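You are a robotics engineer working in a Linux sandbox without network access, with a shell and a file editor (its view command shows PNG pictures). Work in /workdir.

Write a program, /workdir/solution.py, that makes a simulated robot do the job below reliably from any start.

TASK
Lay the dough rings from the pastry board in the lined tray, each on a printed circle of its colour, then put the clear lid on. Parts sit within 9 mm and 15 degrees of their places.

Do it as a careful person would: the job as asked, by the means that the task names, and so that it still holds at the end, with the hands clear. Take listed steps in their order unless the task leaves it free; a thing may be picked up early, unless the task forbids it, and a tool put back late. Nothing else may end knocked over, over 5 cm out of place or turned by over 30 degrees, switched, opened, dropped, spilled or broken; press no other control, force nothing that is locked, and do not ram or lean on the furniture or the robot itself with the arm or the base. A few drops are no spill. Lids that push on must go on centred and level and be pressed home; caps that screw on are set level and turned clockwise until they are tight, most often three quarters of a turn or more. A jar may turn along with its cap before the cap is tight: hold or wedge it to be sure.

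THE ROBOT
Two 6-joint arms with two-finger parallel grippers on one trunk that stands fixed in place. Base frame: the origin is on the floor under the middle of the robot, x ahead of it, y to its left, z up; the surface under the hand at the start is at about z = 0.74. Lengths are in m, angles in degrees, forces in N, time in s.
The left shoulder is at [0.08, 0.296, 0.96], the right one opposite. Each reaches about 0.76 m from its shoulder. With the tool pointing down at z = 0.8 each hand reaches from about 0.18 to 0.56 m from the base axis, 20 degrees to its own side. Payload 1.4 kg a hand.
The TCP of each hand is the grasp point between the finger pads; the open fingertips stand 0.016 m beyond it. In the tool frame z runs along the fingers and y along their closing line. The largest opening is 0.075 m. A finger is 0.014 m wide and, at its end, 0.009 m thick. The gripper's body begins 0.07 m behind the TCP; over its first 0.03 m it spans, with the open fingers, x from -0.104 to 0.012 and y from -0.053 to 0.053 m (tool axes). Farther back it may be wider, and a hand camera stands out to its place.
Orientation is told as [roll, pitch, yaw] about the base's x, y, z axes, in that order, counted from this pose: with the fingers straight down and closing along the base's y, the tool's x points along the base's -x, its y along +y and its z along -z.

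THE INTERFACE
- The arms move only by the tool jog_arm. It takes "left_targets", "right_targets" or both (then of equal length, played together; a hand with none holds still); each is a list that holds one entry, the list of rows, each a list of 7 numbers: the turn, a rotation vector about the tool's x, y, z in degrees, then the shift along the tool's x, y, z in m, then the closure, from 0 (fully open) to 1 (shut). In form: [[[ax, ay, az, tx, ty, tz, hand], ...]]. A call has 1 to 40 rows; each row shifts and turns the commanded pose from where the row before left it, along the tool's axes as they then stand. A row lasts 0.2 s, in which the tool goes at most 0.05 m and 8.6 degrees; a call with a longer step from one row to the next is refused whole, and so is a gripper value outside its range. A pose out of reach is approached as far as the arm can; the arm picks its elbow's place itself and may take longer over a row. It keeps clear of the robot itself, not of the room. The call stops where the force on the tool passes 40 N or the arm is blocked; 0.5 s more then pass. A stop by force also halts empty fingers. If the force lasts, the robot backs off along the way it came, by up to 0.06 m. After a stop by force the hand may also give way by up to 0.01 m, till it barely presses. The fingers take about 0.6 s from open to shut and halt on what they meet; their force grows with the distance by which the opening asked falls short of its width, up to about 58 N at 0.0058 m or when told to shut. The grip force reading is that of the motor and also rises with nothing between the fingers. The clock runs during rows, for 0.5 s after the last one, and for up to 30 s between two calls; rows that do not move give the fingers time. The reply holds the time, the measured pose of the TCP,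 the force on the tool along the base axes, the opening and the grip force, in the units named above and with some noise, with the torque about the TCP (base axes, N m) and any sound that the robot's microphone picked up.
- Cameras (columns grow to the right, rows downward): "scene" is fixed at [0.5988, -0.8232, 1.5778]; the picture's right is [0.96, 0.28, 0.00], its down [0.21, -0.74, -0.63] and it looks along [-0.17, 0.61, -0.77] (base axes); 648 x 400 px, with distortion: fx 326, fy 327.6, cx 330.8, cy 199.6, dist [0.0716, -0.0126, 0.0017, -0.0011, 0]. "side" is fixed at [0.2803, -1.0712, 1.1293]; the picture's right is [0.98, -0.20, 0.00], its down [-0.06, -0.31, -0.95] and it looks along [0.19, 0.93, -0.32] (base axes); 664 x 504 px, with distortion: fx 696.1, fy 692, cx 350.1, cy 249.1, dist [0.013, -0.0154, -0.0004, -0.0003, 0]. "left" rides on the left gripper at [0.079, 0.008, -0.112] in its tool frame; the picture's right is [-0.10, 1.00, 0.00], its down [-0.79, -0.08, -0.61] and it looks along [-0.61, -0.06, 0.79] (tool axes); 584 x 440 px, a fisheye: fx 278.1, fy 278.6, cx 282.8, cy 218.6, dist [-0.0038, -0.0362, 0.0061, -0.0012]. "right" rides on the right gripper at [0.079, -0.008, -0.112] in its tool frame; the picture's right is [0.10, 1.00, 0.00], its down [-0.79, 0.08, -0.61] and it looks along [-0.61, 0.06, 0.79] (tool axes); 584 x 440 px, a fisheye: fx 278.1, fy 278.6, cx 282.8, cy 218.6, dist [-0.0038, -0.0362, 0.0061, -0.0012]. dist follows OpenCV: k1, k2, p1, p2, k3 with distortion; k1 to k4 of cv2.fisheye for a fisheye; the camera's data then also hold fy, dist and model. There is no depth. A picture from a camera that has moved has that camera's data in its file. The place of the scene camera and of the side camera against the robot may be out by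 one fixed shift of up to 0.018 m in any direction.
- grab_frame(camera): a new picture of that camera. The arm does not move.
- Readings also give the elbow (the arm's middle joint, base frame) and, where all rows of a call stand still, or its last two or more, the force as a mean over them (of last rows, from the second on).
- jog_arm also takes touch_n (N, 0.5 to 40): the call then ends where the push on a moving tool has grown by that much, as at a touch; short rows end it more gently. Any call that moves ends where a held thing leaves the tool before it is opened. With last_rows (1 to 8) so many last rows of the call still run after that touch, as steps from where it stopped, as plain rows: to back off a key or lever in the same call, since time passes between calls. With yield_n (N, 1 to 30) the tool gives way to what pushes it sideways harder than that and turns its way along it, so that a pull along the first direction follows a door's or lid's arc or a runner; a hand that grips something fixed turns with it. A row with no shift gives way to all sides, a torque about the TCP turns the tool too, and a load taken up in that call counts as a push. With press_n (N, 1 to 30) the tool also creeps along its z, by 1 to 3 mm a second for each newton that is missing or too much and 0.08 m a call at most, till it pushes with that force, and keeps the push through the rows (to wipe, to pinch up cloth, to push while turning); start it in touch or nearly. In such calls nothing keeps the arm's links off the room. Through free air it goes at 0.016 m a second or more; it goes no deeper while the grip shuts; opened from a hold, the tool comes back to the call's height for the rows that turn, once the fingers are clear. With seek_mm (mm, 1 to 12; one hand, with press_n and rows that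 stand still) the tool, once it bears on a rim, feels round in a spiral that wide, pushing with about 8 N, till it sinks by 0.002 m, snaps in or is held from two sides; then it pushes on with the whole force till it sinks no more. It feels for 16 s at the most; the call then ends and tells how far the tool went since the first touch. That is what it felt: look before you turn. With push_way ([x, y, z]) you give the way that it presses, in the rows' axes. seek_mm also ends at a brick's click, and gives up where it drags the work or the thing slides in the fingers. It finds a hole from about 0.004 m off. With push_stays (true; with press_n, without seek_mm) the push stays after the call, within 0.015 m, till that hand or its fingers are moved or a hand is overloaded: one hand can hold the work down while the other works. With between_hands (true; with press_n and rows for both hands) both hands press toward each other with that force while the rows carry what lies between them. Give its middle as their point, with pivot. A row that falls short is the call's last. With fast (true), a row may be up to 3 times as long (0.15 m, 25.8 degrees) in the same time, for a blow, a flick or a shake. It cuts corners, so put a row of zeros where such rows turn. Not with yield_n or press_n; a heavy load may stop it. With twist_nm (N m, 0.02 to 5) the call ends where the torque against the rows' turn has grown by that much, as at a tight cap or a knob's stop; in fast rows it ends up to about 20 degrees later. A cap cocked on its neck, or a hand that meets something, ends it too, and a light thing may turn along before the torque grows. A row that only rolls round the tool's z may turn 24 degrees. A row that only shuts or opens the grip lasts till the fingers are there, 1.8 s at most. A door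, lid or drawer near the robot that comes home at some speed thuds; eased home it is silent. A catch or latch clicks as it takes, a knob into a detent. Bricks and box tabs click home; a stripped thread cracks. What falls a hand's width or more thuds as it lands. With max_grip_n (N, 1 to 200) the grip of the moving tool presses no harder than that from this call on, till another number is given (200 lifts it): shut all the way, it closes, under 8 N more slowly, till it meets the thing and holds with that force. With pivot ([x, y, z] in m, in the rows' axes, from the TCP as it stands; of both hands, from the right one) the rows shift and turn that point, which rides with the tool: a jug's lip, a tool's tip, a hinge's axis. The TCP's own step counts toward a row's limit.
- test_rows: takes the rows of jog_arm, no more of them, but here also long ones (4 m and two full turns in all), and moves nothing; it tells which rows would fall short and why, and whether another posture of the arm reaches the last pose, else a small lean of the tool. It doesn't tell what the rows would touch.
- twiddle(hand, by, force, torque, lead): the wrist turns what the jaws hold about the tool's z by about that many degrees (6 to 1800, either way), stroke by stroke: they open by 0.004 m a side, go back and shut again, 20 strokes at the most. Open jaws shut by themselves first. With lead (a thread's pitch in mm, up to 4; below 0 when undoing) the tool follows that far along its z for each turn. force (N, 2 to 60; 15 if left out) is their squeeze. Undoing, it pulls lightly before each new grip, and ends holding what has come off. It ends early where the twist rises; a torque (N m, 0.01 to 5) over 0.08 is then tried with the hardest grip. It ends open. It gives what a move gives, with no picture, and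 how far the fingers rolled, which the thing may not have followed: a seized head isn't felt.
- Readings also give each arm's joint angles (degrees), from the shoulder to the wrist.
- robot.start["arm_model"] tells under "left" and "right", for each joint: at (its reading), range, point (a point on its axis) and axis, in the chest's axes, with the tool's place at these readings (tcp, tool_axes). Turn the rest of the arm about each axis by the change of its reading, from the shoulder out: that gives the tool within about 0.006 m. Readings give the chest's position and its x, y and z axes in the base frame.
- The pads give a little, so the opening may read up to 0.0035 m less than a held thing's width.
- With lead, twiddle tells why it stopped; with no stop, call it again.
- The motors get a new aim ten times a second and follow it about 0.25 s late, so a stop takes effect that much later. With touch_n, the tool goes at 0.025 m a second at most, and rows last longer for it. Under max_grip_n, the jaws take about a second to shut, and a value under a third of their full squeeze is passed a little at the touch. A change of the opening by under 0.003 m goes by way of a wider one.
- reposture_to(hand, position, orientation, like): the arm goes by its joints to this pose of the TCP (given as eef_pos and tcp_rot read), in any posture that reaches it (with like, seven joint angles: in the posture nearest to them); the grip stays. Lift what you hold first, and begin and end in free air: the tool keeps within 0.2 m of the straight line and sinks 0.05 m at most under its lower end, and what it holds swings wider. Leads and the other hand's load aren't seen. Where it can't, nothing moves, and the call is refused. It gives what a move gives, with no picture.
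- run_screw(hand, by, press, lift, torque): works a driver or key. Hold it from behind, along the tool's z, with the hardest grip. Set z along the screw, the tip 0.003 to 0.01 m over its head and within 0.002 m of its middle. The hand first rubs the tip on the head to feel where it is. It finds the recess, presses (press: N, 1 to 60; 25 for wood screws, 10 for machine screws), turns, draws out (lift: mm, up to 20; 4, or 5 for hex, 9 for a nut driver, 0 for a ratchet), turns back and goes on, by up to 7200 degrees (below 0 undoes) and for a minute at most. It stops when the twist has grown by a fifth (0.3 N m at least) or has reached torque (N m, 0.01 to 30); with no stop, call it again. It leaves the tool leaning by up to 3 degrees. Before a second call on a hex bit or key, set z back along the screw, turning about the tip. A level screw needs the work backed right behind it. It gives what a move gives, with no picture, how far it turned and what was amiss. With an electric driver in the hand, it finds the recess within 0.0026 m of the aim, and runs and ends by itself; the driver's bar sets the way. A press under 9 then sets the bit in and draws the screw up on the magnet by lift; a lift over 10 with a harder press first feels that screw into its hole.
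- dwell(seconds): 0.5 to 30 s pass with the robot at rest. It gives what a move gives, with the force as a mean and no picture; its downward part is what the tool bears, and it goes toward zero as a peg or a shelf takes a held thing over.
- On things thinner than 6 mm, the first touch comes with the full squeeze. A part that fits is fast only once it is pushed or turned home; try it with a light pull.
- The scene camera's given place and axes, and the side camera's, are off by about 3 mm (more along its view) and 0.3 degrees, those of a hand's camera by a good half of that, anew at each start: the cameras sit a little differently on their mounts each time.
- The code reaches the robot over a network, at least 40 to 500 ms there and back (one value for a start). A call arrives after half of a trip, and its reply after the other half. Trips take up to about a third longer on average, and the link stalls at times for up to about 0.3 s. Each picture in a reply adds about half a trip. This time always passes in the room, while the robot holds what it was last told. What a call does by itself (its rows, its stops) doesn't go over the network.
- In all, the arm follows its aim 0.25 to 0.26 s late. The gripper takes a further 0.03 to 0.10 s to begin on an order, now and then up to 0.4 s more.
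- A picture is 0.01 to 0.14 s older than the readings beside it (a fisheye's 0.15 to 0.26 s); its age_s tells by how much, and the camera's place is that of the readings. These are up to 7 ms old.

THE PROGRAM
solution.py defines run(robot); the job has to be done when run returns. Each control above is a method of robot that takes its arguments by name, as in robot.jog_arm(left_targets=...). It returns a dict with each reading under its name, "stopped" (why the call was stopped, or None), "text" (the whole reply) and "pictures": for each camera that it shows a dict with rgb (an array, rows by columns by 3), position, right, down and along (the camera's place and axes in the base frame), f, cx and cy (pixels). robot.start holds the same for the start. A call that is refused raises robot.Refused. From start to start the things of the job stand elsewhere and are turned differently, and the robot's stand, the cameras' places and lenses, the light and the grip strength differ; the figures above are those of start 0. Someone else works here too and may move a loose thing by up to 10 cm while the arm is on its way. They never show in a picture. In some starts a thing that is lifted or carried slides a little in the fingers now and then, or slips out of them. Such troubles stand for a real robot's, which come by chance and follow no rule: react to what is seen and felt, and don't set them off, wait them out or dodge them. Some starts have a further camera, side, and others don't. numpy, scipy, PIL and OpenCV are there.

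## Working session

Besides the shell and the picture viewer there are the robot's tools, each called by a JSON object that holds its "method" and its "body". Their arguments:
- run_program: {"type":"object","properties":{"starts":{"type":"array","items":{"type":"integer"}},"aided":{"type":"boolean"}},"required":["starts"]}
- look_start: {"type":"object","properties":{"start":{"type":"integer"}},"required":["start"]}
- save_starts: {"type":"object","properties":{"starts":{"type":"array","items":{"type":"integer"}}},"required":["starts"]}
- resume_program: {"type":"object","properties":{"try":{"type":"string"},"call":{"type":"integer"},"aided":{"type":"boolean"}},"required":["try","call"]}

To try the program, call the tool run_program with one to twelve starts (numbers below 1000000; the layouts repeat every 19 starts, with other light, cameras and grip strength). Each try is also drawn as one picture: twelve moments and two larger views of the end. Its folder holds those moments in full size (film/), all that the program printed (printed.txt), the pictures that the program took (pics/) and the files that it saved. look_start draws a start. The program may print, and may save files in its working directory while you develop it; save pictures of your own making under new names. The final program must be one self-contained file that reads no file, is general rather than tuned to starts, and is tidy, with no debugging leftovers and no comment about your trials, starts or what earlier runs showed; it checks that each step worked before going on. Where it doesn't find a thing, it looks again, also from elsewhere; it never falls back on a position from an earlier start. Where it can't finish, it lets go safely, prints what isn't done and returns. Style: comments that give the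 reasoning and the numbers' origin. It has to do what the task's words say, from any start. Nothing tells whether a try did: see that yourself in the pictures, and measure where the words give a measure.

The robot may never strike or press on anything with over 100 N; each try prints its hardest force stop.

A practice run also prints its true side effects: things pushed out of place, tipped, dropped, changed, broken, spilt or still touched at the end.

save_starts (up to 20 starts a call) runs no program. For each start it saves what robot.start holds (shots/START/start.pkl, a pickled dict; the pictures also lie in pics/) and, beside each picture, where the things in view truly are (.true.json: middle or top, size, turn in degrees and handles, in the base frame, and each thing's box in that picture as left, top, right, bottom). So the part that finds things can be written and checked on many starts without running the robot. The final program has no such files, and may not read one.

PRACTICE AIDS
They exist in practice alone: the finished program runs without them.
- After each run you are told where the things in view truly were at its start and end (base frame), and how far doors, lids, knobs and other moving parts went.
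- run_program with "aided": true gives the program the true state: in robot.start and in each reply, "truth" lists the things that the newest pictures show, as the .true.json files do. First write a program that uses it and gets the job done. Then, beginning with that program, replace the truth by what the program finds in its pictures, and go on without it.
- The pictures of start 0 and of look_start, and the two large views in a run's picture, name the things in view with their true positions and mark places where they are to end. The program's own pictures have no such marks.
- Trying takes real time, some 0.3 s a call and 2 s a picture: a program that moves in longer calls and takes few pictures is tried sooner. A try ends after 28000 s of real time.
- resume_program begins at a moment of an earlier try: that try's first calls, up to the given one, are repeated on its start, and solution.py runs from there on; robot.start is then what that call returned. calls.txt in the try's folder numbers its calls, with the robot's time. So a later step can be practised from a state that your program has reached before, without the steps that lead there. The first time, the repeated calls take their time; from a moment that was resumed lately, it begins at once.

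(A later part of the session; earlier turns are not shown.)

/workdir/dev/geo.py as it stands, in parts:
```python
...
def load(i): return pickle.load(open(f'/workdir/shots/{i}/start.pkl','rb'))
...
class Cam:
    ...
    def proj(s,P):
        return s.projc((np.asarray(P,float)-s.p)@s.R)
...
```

{"method": "run_program", "body": {"starts": [0], "aided": true}}

```text
start 0: the program ran to its end; ended at 34 s after 87 calls; force stops 0; side effects: none; picture: runs/007_start0/film.png
truly, at the start (base frame, m): lined tray middle [0.454, -0.203, 0.761], turned -90.0 degrees; plain dough ring middle [0.267, 0.255, 0.757], turned -88.0 degrees; plain dough ring middle [0.417, -0.009, 0.757], turned 1.0 degrees; plain dough ring middle [0.344, 0.304, 0.748], turned 10.0 degrees; plain dough ring middle [0.287, 0.079, 0.757], turned -136.0 degrees; plain dough ring middle [0.636, -0.022, 0.748], turned 149.0 degrees; cocoa dough ring middle [0.358, 0.223, 0.757], turned -2.0 degrees; cocoa dough ring middle [0.502, -0.013, 0.757], turned -143.0 degrees; cocoa dough ring middle [0.288, 0.151, 0.757], turned 157.0 degrees; cocoa dough ring middle [0.359, 0.078, 0.757], turned 132.0 degrees; cocoa dough ring middle [0.436, 0.176, 0.757], turned -47.0 degrees; pandan dough ring middle [0.287, 0.007, 0.757], turned -69.0 degrees; pandan dough ring middle [0.478, 0.31, 0.748], turned -128.0 degrees; pandan dough ring middle [0.688, 0.164, 0.748], turned 67.0 degrees; pandan dough ring middle [0.666, 0.252, 0.748], turned 47.0 degrees; pandan dough ring middle [0.431, 0.079, 0.757], turned 40.0 degrees
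truly, at the end (base frame, m): lined tray middle [0.454, -0.203, 0.761], turned -90.0 degrees; plain dough ring middle [0.267, 0.255, 0.757], turned -88.0 degrees; plain dough ring middle [0.417, -0.009, 0.757], turned 1.0 degrees; plain dough ring middle [0.344, 0.304, 0.748], turned 10.0 degrees; plain dough ring middle [0.287, 0.079, 0.757], turned -136.0 degrees; plain dough ring middle [0.636, -0.022, 0.748], turned 149.0 degrees; cocoa dough ring middle [0.358, 0.223, 0.757], turned -2.0 degrees; cocoa dough ring middle [0.502, -0.013, 0.757], turned -143.0 degrees; cocoa dough ring middle [0.288, 0.151, 0.757], turned 157.0 degrees; cocoa dough ring middle [0.359, 0.078, 0.757], turned 132.0 degrees; cocoa dough ring middle [0.436, 0.176, 0.757], turned -47.0 degrees; pandan dough ring middle [0.287, 0.007, 0.757], turned -69.0 degrees; pandan dough ring middle [0.478, 0.31, 0.748], turned -128.0 degrees; pandan dough ring middle [0.688, 0.164, 0.748], turned 67.0 degrees; pandan dough ring middle [0.666, 0.252, 0.748], turned 47.0 degrees; pandan dough ring middle [0.431, 0.079, 0.757], turned 40.0 degrees
3 (row 2: the arm would meet the robot's body; short by 0.064 m and 0.0 degrees; no clear posture reaches the last pose from here)
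0.12 -90 0 0.18 left hand would fall short: row 2, 3 (row 2: the arm would meet the robot's body; short by 0.044 m and 0.0 degrees; no clear posture reaches the last pose from here)
0.12 -90 0 0.2 left hand would fall short: row 2, 3 (row 2: the arm would meet the robot's body; short by 0.024 m and 0.0 degrees; no clear posture reaches the last pose from here)
0.12 -90 0 0.22 left hand would fall short: row 2, 3 (row 2: the arm would meet the robot's body; short by 0.006 m and 0.0 degrees; no clear posture reaches the last pose from here; it d
0.12 -90 0 0.24 every row is in reach
0.12 0 20 0.16 left hand would fall short: row 2, 3 (row 2: the arm would meet the robot's body; short by 0.026 m and 0.0 degrees; no clear posture reaches the last pose from here)
0.12 0 20 0.18 left hand would fall short: row 2, 3 (row 2: the arm would meet the robot's body; short by 0.007 m and 0.0 degrees; no clear posture reaches the last pose from here; it d
0.12 0 20 0.2 left hand would fall short: row 3 (row 3: the arm would meet the robot's body; short by 0.037 m and 0.0 degrees; no clear posture reaches the last pose from here; it does
0.12 0 20 0.22 left hand would fall short: row 3 (row 3: the arm would meet the robot's body; short by 0.037 m and 0.0 degrees; no clear posture reaches the last pose from here; it does
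0.12 0 20 0.24 left hand would fall short: row 3 (row 3: the arm would meet the robot's body; short by 0.037 m and 0.0 degrees; no clear posture reaches the last pose from here; it does
0.12 0 20 0.26 left hand would fall short: row 3 (row 3: the arm would meet the robot's body; short by 0.037 m and 0.0 degrees; no clear posture reaches the last pose from here; it does
time_s: 33.6
left_eef_pos: [0.3176, 0.2995, 0.9615]
left_tcp_rot: [0.5, -4.8, 0.2]
left_force: [-1.5, -0.4, 0.6]
left_moment: [0.07, -0.12, 0.08]
left_opening: 0.075
left_grip_force: 0.1
left_joint angles: [0.4, 2.1, 0.0, 106.0, 67.1, 90.6, 0.6]
left_elbow: [0.0905, 0.2991, 1.224]
right_eef_pos: [0.0849, -0.5217, 0.9711]
right_tcp_rot: [-0.7, 0.4, 43.7]
right_force: [2.0, -1.5, 1.0]
right_moment: [-0.05, 0.01, -0.06]
right_opening: 0.0751
right_grip_force: 0.1
right_joint angles: [-73.4, -16.7, 0.0, 120.9, 75.1, 90.1, -117.1]
right_elbow: [0.0402, -0.2476, 1.2131]
chest position: [-0.0, 0.0, 0.9599]
chest axes: [[1.0, 0.0, 0.0], [0.0, 1.0, 0.0], [0.0, 0.0, 1.0]]
```

```bash
cd /workdir; head -11 runs/007_start0/printed.txt | cut -c1-300; grep "^0\.\(3\|12\)" runs/007_start0/printed.txt | sed 's/left hand would fall short//; s/no clear.*//' | cut -c1-120 | awk '{k=$1" "$2" "$3; if(k!=p){if(p)print l; print $0} p=k; l=$0} END{print l}' | uniq; cd dev; python3 - <<'E'
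from an2 import *
L=pickle.load(open('../runs/007_start0/log.pkl','rb'))
ims=[l['r']['pictures'][l['cam']]['rgb'] for l in L['log'] if l['kind']=='pic' and l['cam']=='side']
ims=[(255*(i/255.)**.6).astype(np.uint8) for i in ims]
cv2.imwrite('../view/a.png',np.vstack([np.hstack(ims[:3]),np.hstack(ims[3:]+[ims[0]*0])])[...,::-1])
E
```

```text
 right t 2.3 real 1.5 cmd [ 0.35 -0.3   1.  ] err [-0.4  0.6 -4.7] [-0.5  0.4 -1.2] F [-2.2  1.1 -1.5] open 0.0748 0.1 None []
 right t 5.0 real 2.0 cmd [ 0.31 -0.68  0.99] err [ 11.1 106.1   2.6] [-1.1 -0.3  2.4] F [-5.2  4.6 -3.8] open 0.0748 0.1 None []
 right t 7.2 real 1.1 cmd [ 0.31 -0.68  0.99] err [ 10.  106.4   2.9] [-0.8 -0.2  2.7] F [-4.7  4.3 -3. ] open 0.0 43.4 None []
 right t 8.9 real 1.0 cmd [ 0.35 -0.7   0.99] err [-27.3 126.4   3.4] [-1.5  0.2 85.4] F [-3.9  4.9 -1.1] open 0.0 43.7 None []
 right t 11.2 real 1.6 cmd [ 0.35 -0.7   0.99] err [-26.4 127.4   4. ] [-1.6  0.3 85.2] F [ 1.4  0.7 -0.6] open 0.0525 0.1 None []
 right t 13.3 real 1.1 cmd [ 0.35 -0.7   0.99] err [-26.6 127.2   4. ] [-1.6  0.3 85.1] F [ 1.3 -0.5  1.7] open 0.0751 0.0 None []
 right t 16.5 real 2.1 cmd [ 0.4  -0.3   0.96] err [-314.9 -222.    11.9] [-1.   0.3 42.8] F [ 1.7 -2.3  1.8] open 0.0751 0.0 None []
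 left t 17.8 real 1.4 cmd [0.3  0.3  0.96] err [-3.1 -1.5  0.4] [0.7 2.2 1. ] F [ 4.8 -0.7  0.9] open 0.075 0.1 None []
 left t 19.4 real 1.3 cmd [0.32 0.3  0.82] err [-3.7 -1.1  6.8] [0.6 0.8 0.3] F [-0.4  0.   1.4] open 0.075 0.0 None []
0.3 0 0 0.16 left hand would fall short: row 2, 3 (row 2: the arm would meet the robot's body; short by 0.068 m and 0.0 degrees; no clear posture reaches the last pose from here; it d
0.3 0 0 0.18 left hand would fall short: row 2, 3 (row 2: the arm would meet the robot's body; short by 0.047 m and 0.0 degrees; no clear posture reaches the last pose from here; it d
0.3 0 0 0.16 : row 2, 3 (row 2: the arm would meet the robot's body; short by 0.068 m and 0.0 degrees; 
0.3 0 0 0.24 every row is in reach
0.3 0 -15 0.16 : row 2, 3 (row 2: the arm would meet the robot's body; short by 0.035 m and 0.0 degrees; 
0.3 0 -15 0.2 every row is in reach
0.3 0 -30 0.16 : row 2, 3 (row 2: the arm would meet the robot's body; short by 0.018 m and 0.0 degrees; another posture
0.3 0 -30 0.18 every row is in reach
0.3 60 0 0.16 : row 2, 3 (row 2: the arm would meet the robot's body; short by 0.061 m and 0.0 degrees; 
0.3 60 0 0.24 every row is in reach
0.3 90 0 0.16 : row 2, 3 (row 2: the arm would meet the robot's body; short by 0.064 m and 0.0 degrees; 
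0.3 90 0 0.24 every row is in reach
0.3 -60 0 0.16 : row 2, 3 (row 2: the arm would meet the robot's body; short by 0.061 m and 0.0 degrees; 
0.3 -60 0 0.24 every row is in reach
0.3 -90 0 0.16 : row 2, 3 (row 2: the arm would meet the robot's body; short by 0.064 m and 0.0 degrees; 
0.3 -90 0 0.24 every row is in reach
0.3 0 20 0.16 : row 2, 3 (row 2: the arm would meet the robot's body; short by 0.078 m and 0.0 degrees; 
0.3 0 20 0.26 : row 3 (row 3: the arm would meet the robot's body; short by 0.037 m and 0.0 degrees; 
0.12 0 0 0.16 : row 2, 3 (row 2: the arm would meet the robot's body; short by 0.012 m and 0.0 degrees; 
0.12 0 0 0.18 every row is in reach
0.12 0 -15 0.16 : row 2, 3 (row 2: the arm would meet the robot's body; short by 0.015 m and 0.0 degrees; 
0.12 0 -15 0.18 every row is in reach
0.12 0 -30 0.16 : row 2, 3 (row 2: the arm would meet the robot's body; short by 0.018 m and 0.0 degrees; another postur
0.12 0 -30 0.18 every row is in reach
0.12 60 0 0.16 : row 2, 3 (row 2: the arm would meet the robot's body; short by 0.061 m and 0.0 degrees; 
0.12 60 0 0.24 every row is in reach
0.12 90 0 0.16 : row 2, 3 (row 2: joint 6 at its end (1 is at the shoulder); short by 0.151 m and 0.0 degrees; 
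0.12 90 0 0.26 : row 2, 3 (row 2: joint 6 at its end (1 is at the shoulder); short by 0.051 m and 0.0 degrees; 
0.12 -60 0 0.16 : row 2, 3 (row 2: the arm would meet the robot's body; short by 0.061 m and 0.0 degrees; 
0.12 -60 0 0.24 every row is in reach
0.12 -90 0 0.16 : row 2, 3 (row 2: the arm would meet the robot's body; short by 0.064 m and 0.0 degrees; 
0.12 -90 0 0.24 every row is in reach
0.12 0 20 0.16 : row 2, 3 (row 2: the arm would meet the robot's body; short by 0.026 m and 0.0 degrees; 
0.12 0 20 0.26 : row 3 (row 3: the arm would meet the robot's body; short by 0.037 m and 0.0 degrees; 
```

View /workdir/view/a.png

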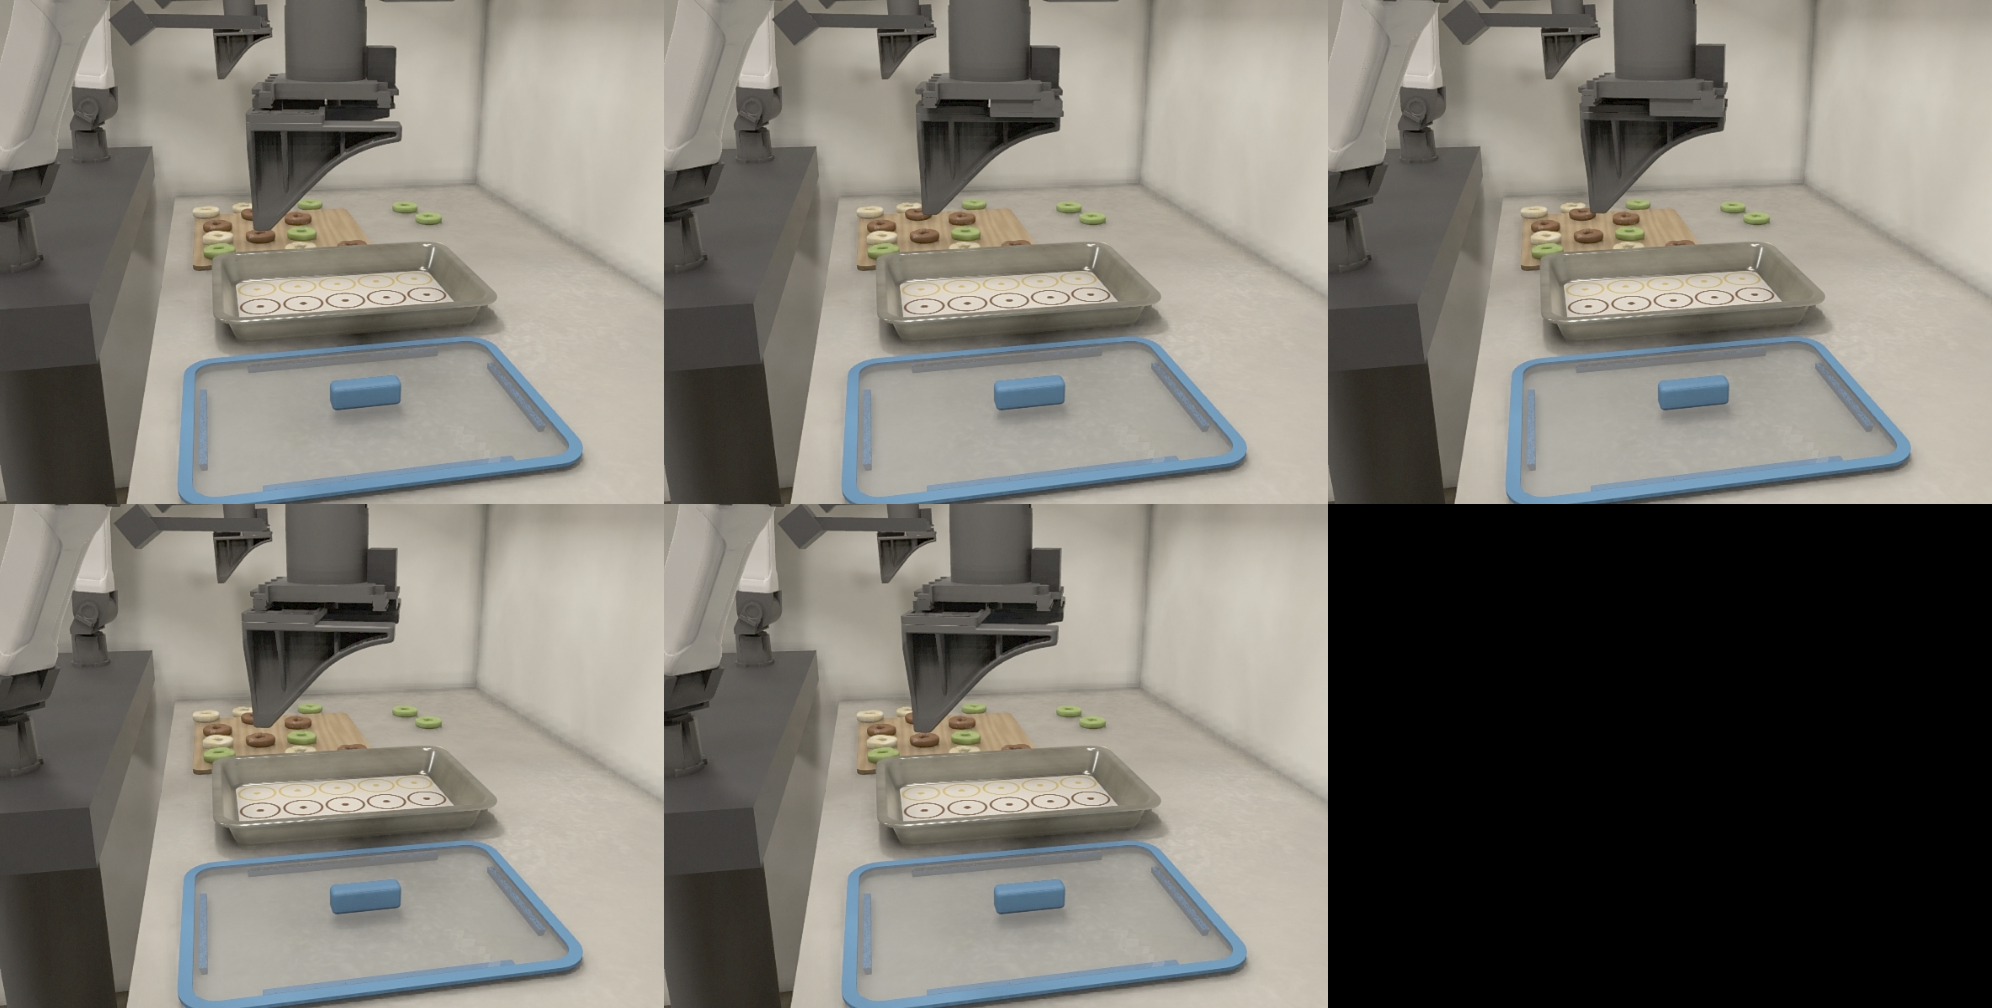

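```bash
cd /workdir/dev; python3 - <<'E'
from an2 import *
L=pickle.load(open('../runs/007_start0/log.pkl','rb'))
G=[l for l in L['log'] if l['kind']=='go']
for l in G[1:4]: print([x for x in l['r']['text'].split('\n') if not x.startswith(('left','chest'))])
E
```

```text
['time_s: 5.0', 'right_eef_pos: [0.3211, -0.5739, 0.9926]', 'right_tcp_rot: [-1.0, -0.5, -8.6]', 'right_force: [-5.2, 4.6, -3.8]', 'right_moment: [-0.09, -0.05, -0.07]', 'right_opening: 0.0748', 'right_grip_force: 0.1', 'right_joint angles: [-42.4, 32.8, 0.0, 59.2, 87.1, 90.5, -33.8]', 'right_elbow: [0.1804, -0.4067, 1.1837]', 'right hand out of reach, approached as far as the arm can: row 10 (row 10: joint 4 at its end (1 is at the shoulder); short by 0.018 m and 1.0 degrees)', "right joints allow a turn about the tool's z of: [10.0, -80.0]"]
['time_s: 7.2', 'right_eef_pos: [0.32, -0.5736, 0.9929]', 'right_tcp_rot: [-0.8, -0.3, -8.3]', 'right_force: [-4.7, 4.3, -3.0]', 'right_mean force: [-4.93, 5.1, -3.11]', 'right_moment: [-0.02, 0.01, -0.06]', 'right_opening: 0.0', 'right_grip_force: 43.4', 'right_joint angles: [-42.5, 32.8, 0.0, 59.1, 87.3, 90.5, -34.2]', 'right_elbow: [0.1804, -0.4067, 1.1837]', "right joints allow a turn about the tool's z of: [10.0, -80.0]"]
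['time_s: 8.9', 'right_eef_pos: [0.3227, -0.5736, 0.9934]', 'right_tcp_rot: [-0.9, -1.1, -15.6]', 'right_force: [-3.9, 4.9, -1.1]', 'right_moment: [-0.07, 0.03, 0.07]', 'right_opening: 0.0', 'right_grip_force: 43.7', 'right_joint angles: [-43.0, 33.5, 0.0, 57.7, 87.4, 90.3, -27.3]', 'right_elbow: [0.1794, -0.4127, 1.1803]', 'right hand out of reach, approached as far as the arm can: row 2 (row 2: joint 4 at its end (1 is at the shoulder); short by 0.003 m and 3.0 degrees)', "right joints allow a turn about the tool's z of: [20.0, -90.0]"]
```

```bash
cd /workdir/dev; python3 - <<'E'
from an2 import *
L=pickle.load(open('../runs/007_start0/log.pkl','rb'))
P=[l for l in L['log'] if l['kind']=='pic']
def plane(l,x0,slope,hand):
    c=Cam(l['r']['pictures'][l['cam']]); Y,Z=np.meshgrid(np.arange(-.08,.08,.0002),np.arange(.03,-.09,-.0002))
    pts=l['p']+np.stack([x0+slope*(.016-Z),Y,Z],-1)@l['R'].T
    uv=c.proj(pts).astype(np.float32); im=cv2.remap(c.rgb,uv[...,0],uv[...,1],cv2.INTER_CUBIC); im=(255*(im/255.)**.6).astype(np.uint8)
    for k in range(0,800,50): im[:,k]=im[:,k]//2+[100,0,0]
    for k in range(0,600,50): im[k]=im[k]//2+[100,0,0]
    return im
W=[l for l in P if l['cam']=='right']
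ims=[plane(l,.005,.08,'right') for l in W[:2]]
l=[l for l in P if l['cam']=='side'][0]; c=Cam(l['r']['pictures']['side']); X,Z=np.meshgrid(np.arange(.11,-.21,-.0004),np.arange(-.2,.04,.0004))
for y in (-.0375,0):
    uv=c.proj(l['p']+np.stack([X,0*X+y,Z],-1)@l['R'].T).astype(np.float32); im=cv2.remap(c.rgb,uv[...,0],uv[...,1],cv2.INTER_CUBIC); im=(255*(im/255.)**.6).astype(np.uint8)
    for k in range(0,800,25): im[:,k]=im[:,k]//2+[100,0,0]
    for k in range(0,600,25): im[k]=im[k]//2+[100,0,0]
    ims.append(im[:600,:800])
cv2.imwrite('../view/a.png',np.vstack([np.hstack(ims[:2]),np.hstack(ims[2:])])[...,::-1])
E
```

```text
(no output)
```

View /workdir/view/a.png

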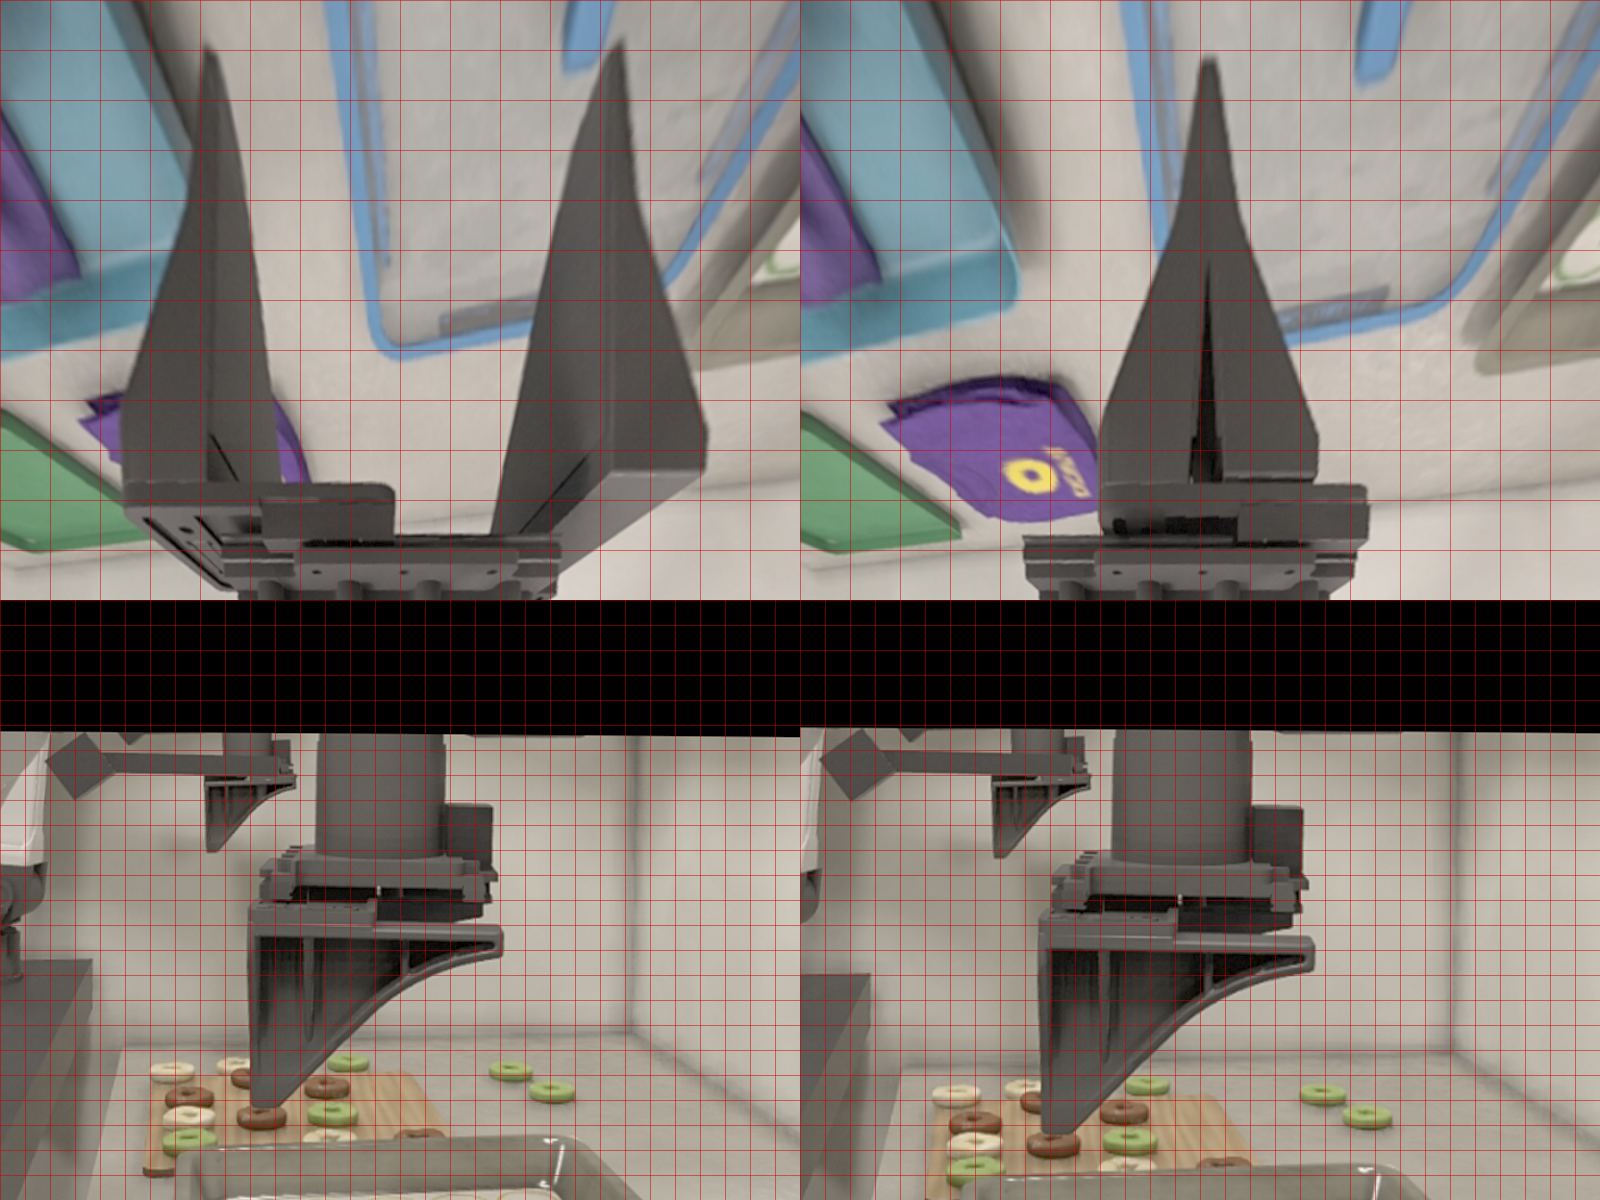

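```bash
cd /workdir; ls; ls dev runs view; cat dev/kin.py dev/base.py
```

```text
dev
pics
runs
shots
solution.py
start0
view
dev:
005_start0.pkl
005_start3.pkl
an1.py
an2.py
an3.py
an4.py
base.py
col.py
det0.py
e1.py
e2.py
e3.py
geo.py
kin.py
mont.py

runs:
002_start1
004_start0
005_start0
005_start3
006_start0
007_start0

view:
a.png
b.png
m1.png
m2.png
import numpy as np
from scipy.spatial.transform import Rotation as Rot
D=np.pi/180
def rz(a): c,s=np.cos(a),np.sin(a); return np.array([[c,-s,0],[s,c,0],[0,0,1.]])
def ry(a): c,s=np.cos(a),np.sin(a); return np.array([[c,0,s],[0,1.,0],[-s,0,c]])
def rx(a): c,s=np.cos(a),np.sin(a); return np.array([[1.,0,0],[0,c,-s],[0,s,c]])
DOWN=np.diag([-1.,1,-1])
L1,L2,BEND,L3,L4,OFF,SH=0.264,0.2522,13.76*D,0.074,0.1664,0.044,0.02
def fk(hand,q):
    s=1 if hand=='right' else -1
    q=np.asarray(q)*D
    R=rz(s*q[0]); p=np.array([0.06,-0.3*s,0.96])+R@[SH,0,0]
    p=p+R@ry(q[1])@[0,0,L1]; p=p+R@ry(q[1]+q[3]-BEND)@[0,0,L2]
    R=R@ry(q[1]+q[3]+q[4]); p=p+R@[0,0,L3]
    R=R@rx(s*(q[5]-np.pi/2))@rz(s*q[6])
    return p+R@[OFF,0,L4],R
def ik(hand,p,R):
    s=1 if hand=='right' else -1
    w=p-R@[OFF,0,L4]-[0.06,-0.3*s,0.96]
    a=np.arctan2(w[1],w[0]); M=rz(-a)@R
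    pitch=np.arctan2(M[0,2],M[2,2])%(2*np.pi); side=-np.arcsin(M[1,2]); roll=np.arctan2(M[1,0],M[1,1])
    u=np.hypot(w[0],w[1])-SH-L3*np.sin(pitch); v=w[2]-L3*np.cos(pitch); d=np.hypot(u,v)
    c=np.clip((d*d-L1*L1-L2*L2)/(2*L1*L2),-1,1); e=np.arccos(c)
    q1=np.arctan2(u,v)-np.arctan2(L2*np.sin(e),L1+L2*np.cos(e)); q3=e+BEND
    return np.array([s*a,q1,0,q3,pitch-q1-q3,np.pi/2+s*side,s*roll])/D, L1+L2-d
def rpyR(rpy): return Rot.from_euler('xyz',rpy,degrees=True).as_matrix()@DOWN
def ori(yaw,tilt): return rz(yaw*D)@ry(-tilt*D)@DOWN
import pickle, time
LOG=[]
def slim(r):
    return {k:v for k,v in r.items()}
class Arm:
    def __init__(s,robot,hand):
        s.robot,s.hand=robot,hand; s.take(robot.start); s.cp,s.cR=s.p.copy(),s.R.copy(); s.grip=0.
    def take(s,r):
        s.r=r; h=s.hand
        s.p=np.array(r[h+'_eef_pos']); s.R=rpyR(r[h+'_tcp_rot']); s.q=np.array(r[h+'_joint angles']); s.F=np.array(r[h+'_force'])
    def rows(s,way,step=0.03,turn=6.):
        out=[]; p,R=s.cp,s.cR
        for P,Q in way:
            P=np.array(P,float); v=Rot.from_matrix(R.T@Q).as_rotvec(degrees=True)
            n=max(1,int(np.ceil(max(np.linalg.norm(P-p)/step,np.linalg.norm(v)/turn)))); d=(P-p)/n
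            for i in range(n):
                out.append([*map(float,v/n),*map(float,R.T@d),float(s.grip)]); R=R@Rot.from_rotvec(v/n,degrees=True).as_matrix()
            p=P
        return out,p,R
    def go(s,way,step=0.03,turn=6.,still=0,tag='',**kw):
        rows,p,R=s.rows(way,step,turn); rows+=[[0,0,0,0,0,0,float(s.grip)]]*still
        t=time.time()
        r=s.robot.jog_arm(**{s.hand+'_targets':[rows]},**kw); s.take(r); s.cp,s.cR=p,R
        print(tag,s.hand,'t %.1f'%r['time_s'],'real %.1f'%(time.time()-t),'cmd',p.round(4),'err',((s.p-p)*1000).round(1),Rot.from_matrix(s.R@R.T).as_rotvec(degrees=True).round(1),'F',s.F,'open',r[s.hand+'_opening'],r[s.hand+'_grip_force'],r['stopped'],list(r.get('pictures',{})))
        LOG.append(dict(kind='go',hand=s.hand,cp=p,cR=R,tag=tag,r={k:v for k,v in r.items() if k!='pictures'}))
        return r
    def pic(s,cam=None,tag=''):
        t=time.time(); r=s.robot.grab_frame(camera=cam or s.hand)
        LOG.append(dict(kind='pic',hand=s.hand,cam=cam or s.hand,tag=tag,cp=s.cp,cR=s.cR,r=r,p=s.p,R=s.R,q=s.q,F=s.F,last={k:v for k,v in s.r.items() if k!="pictures"})); return r
def dump(robot):
    pickle.dump(dict(start=robot.start,log=LOG),open('log.pkl','wb'))
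```

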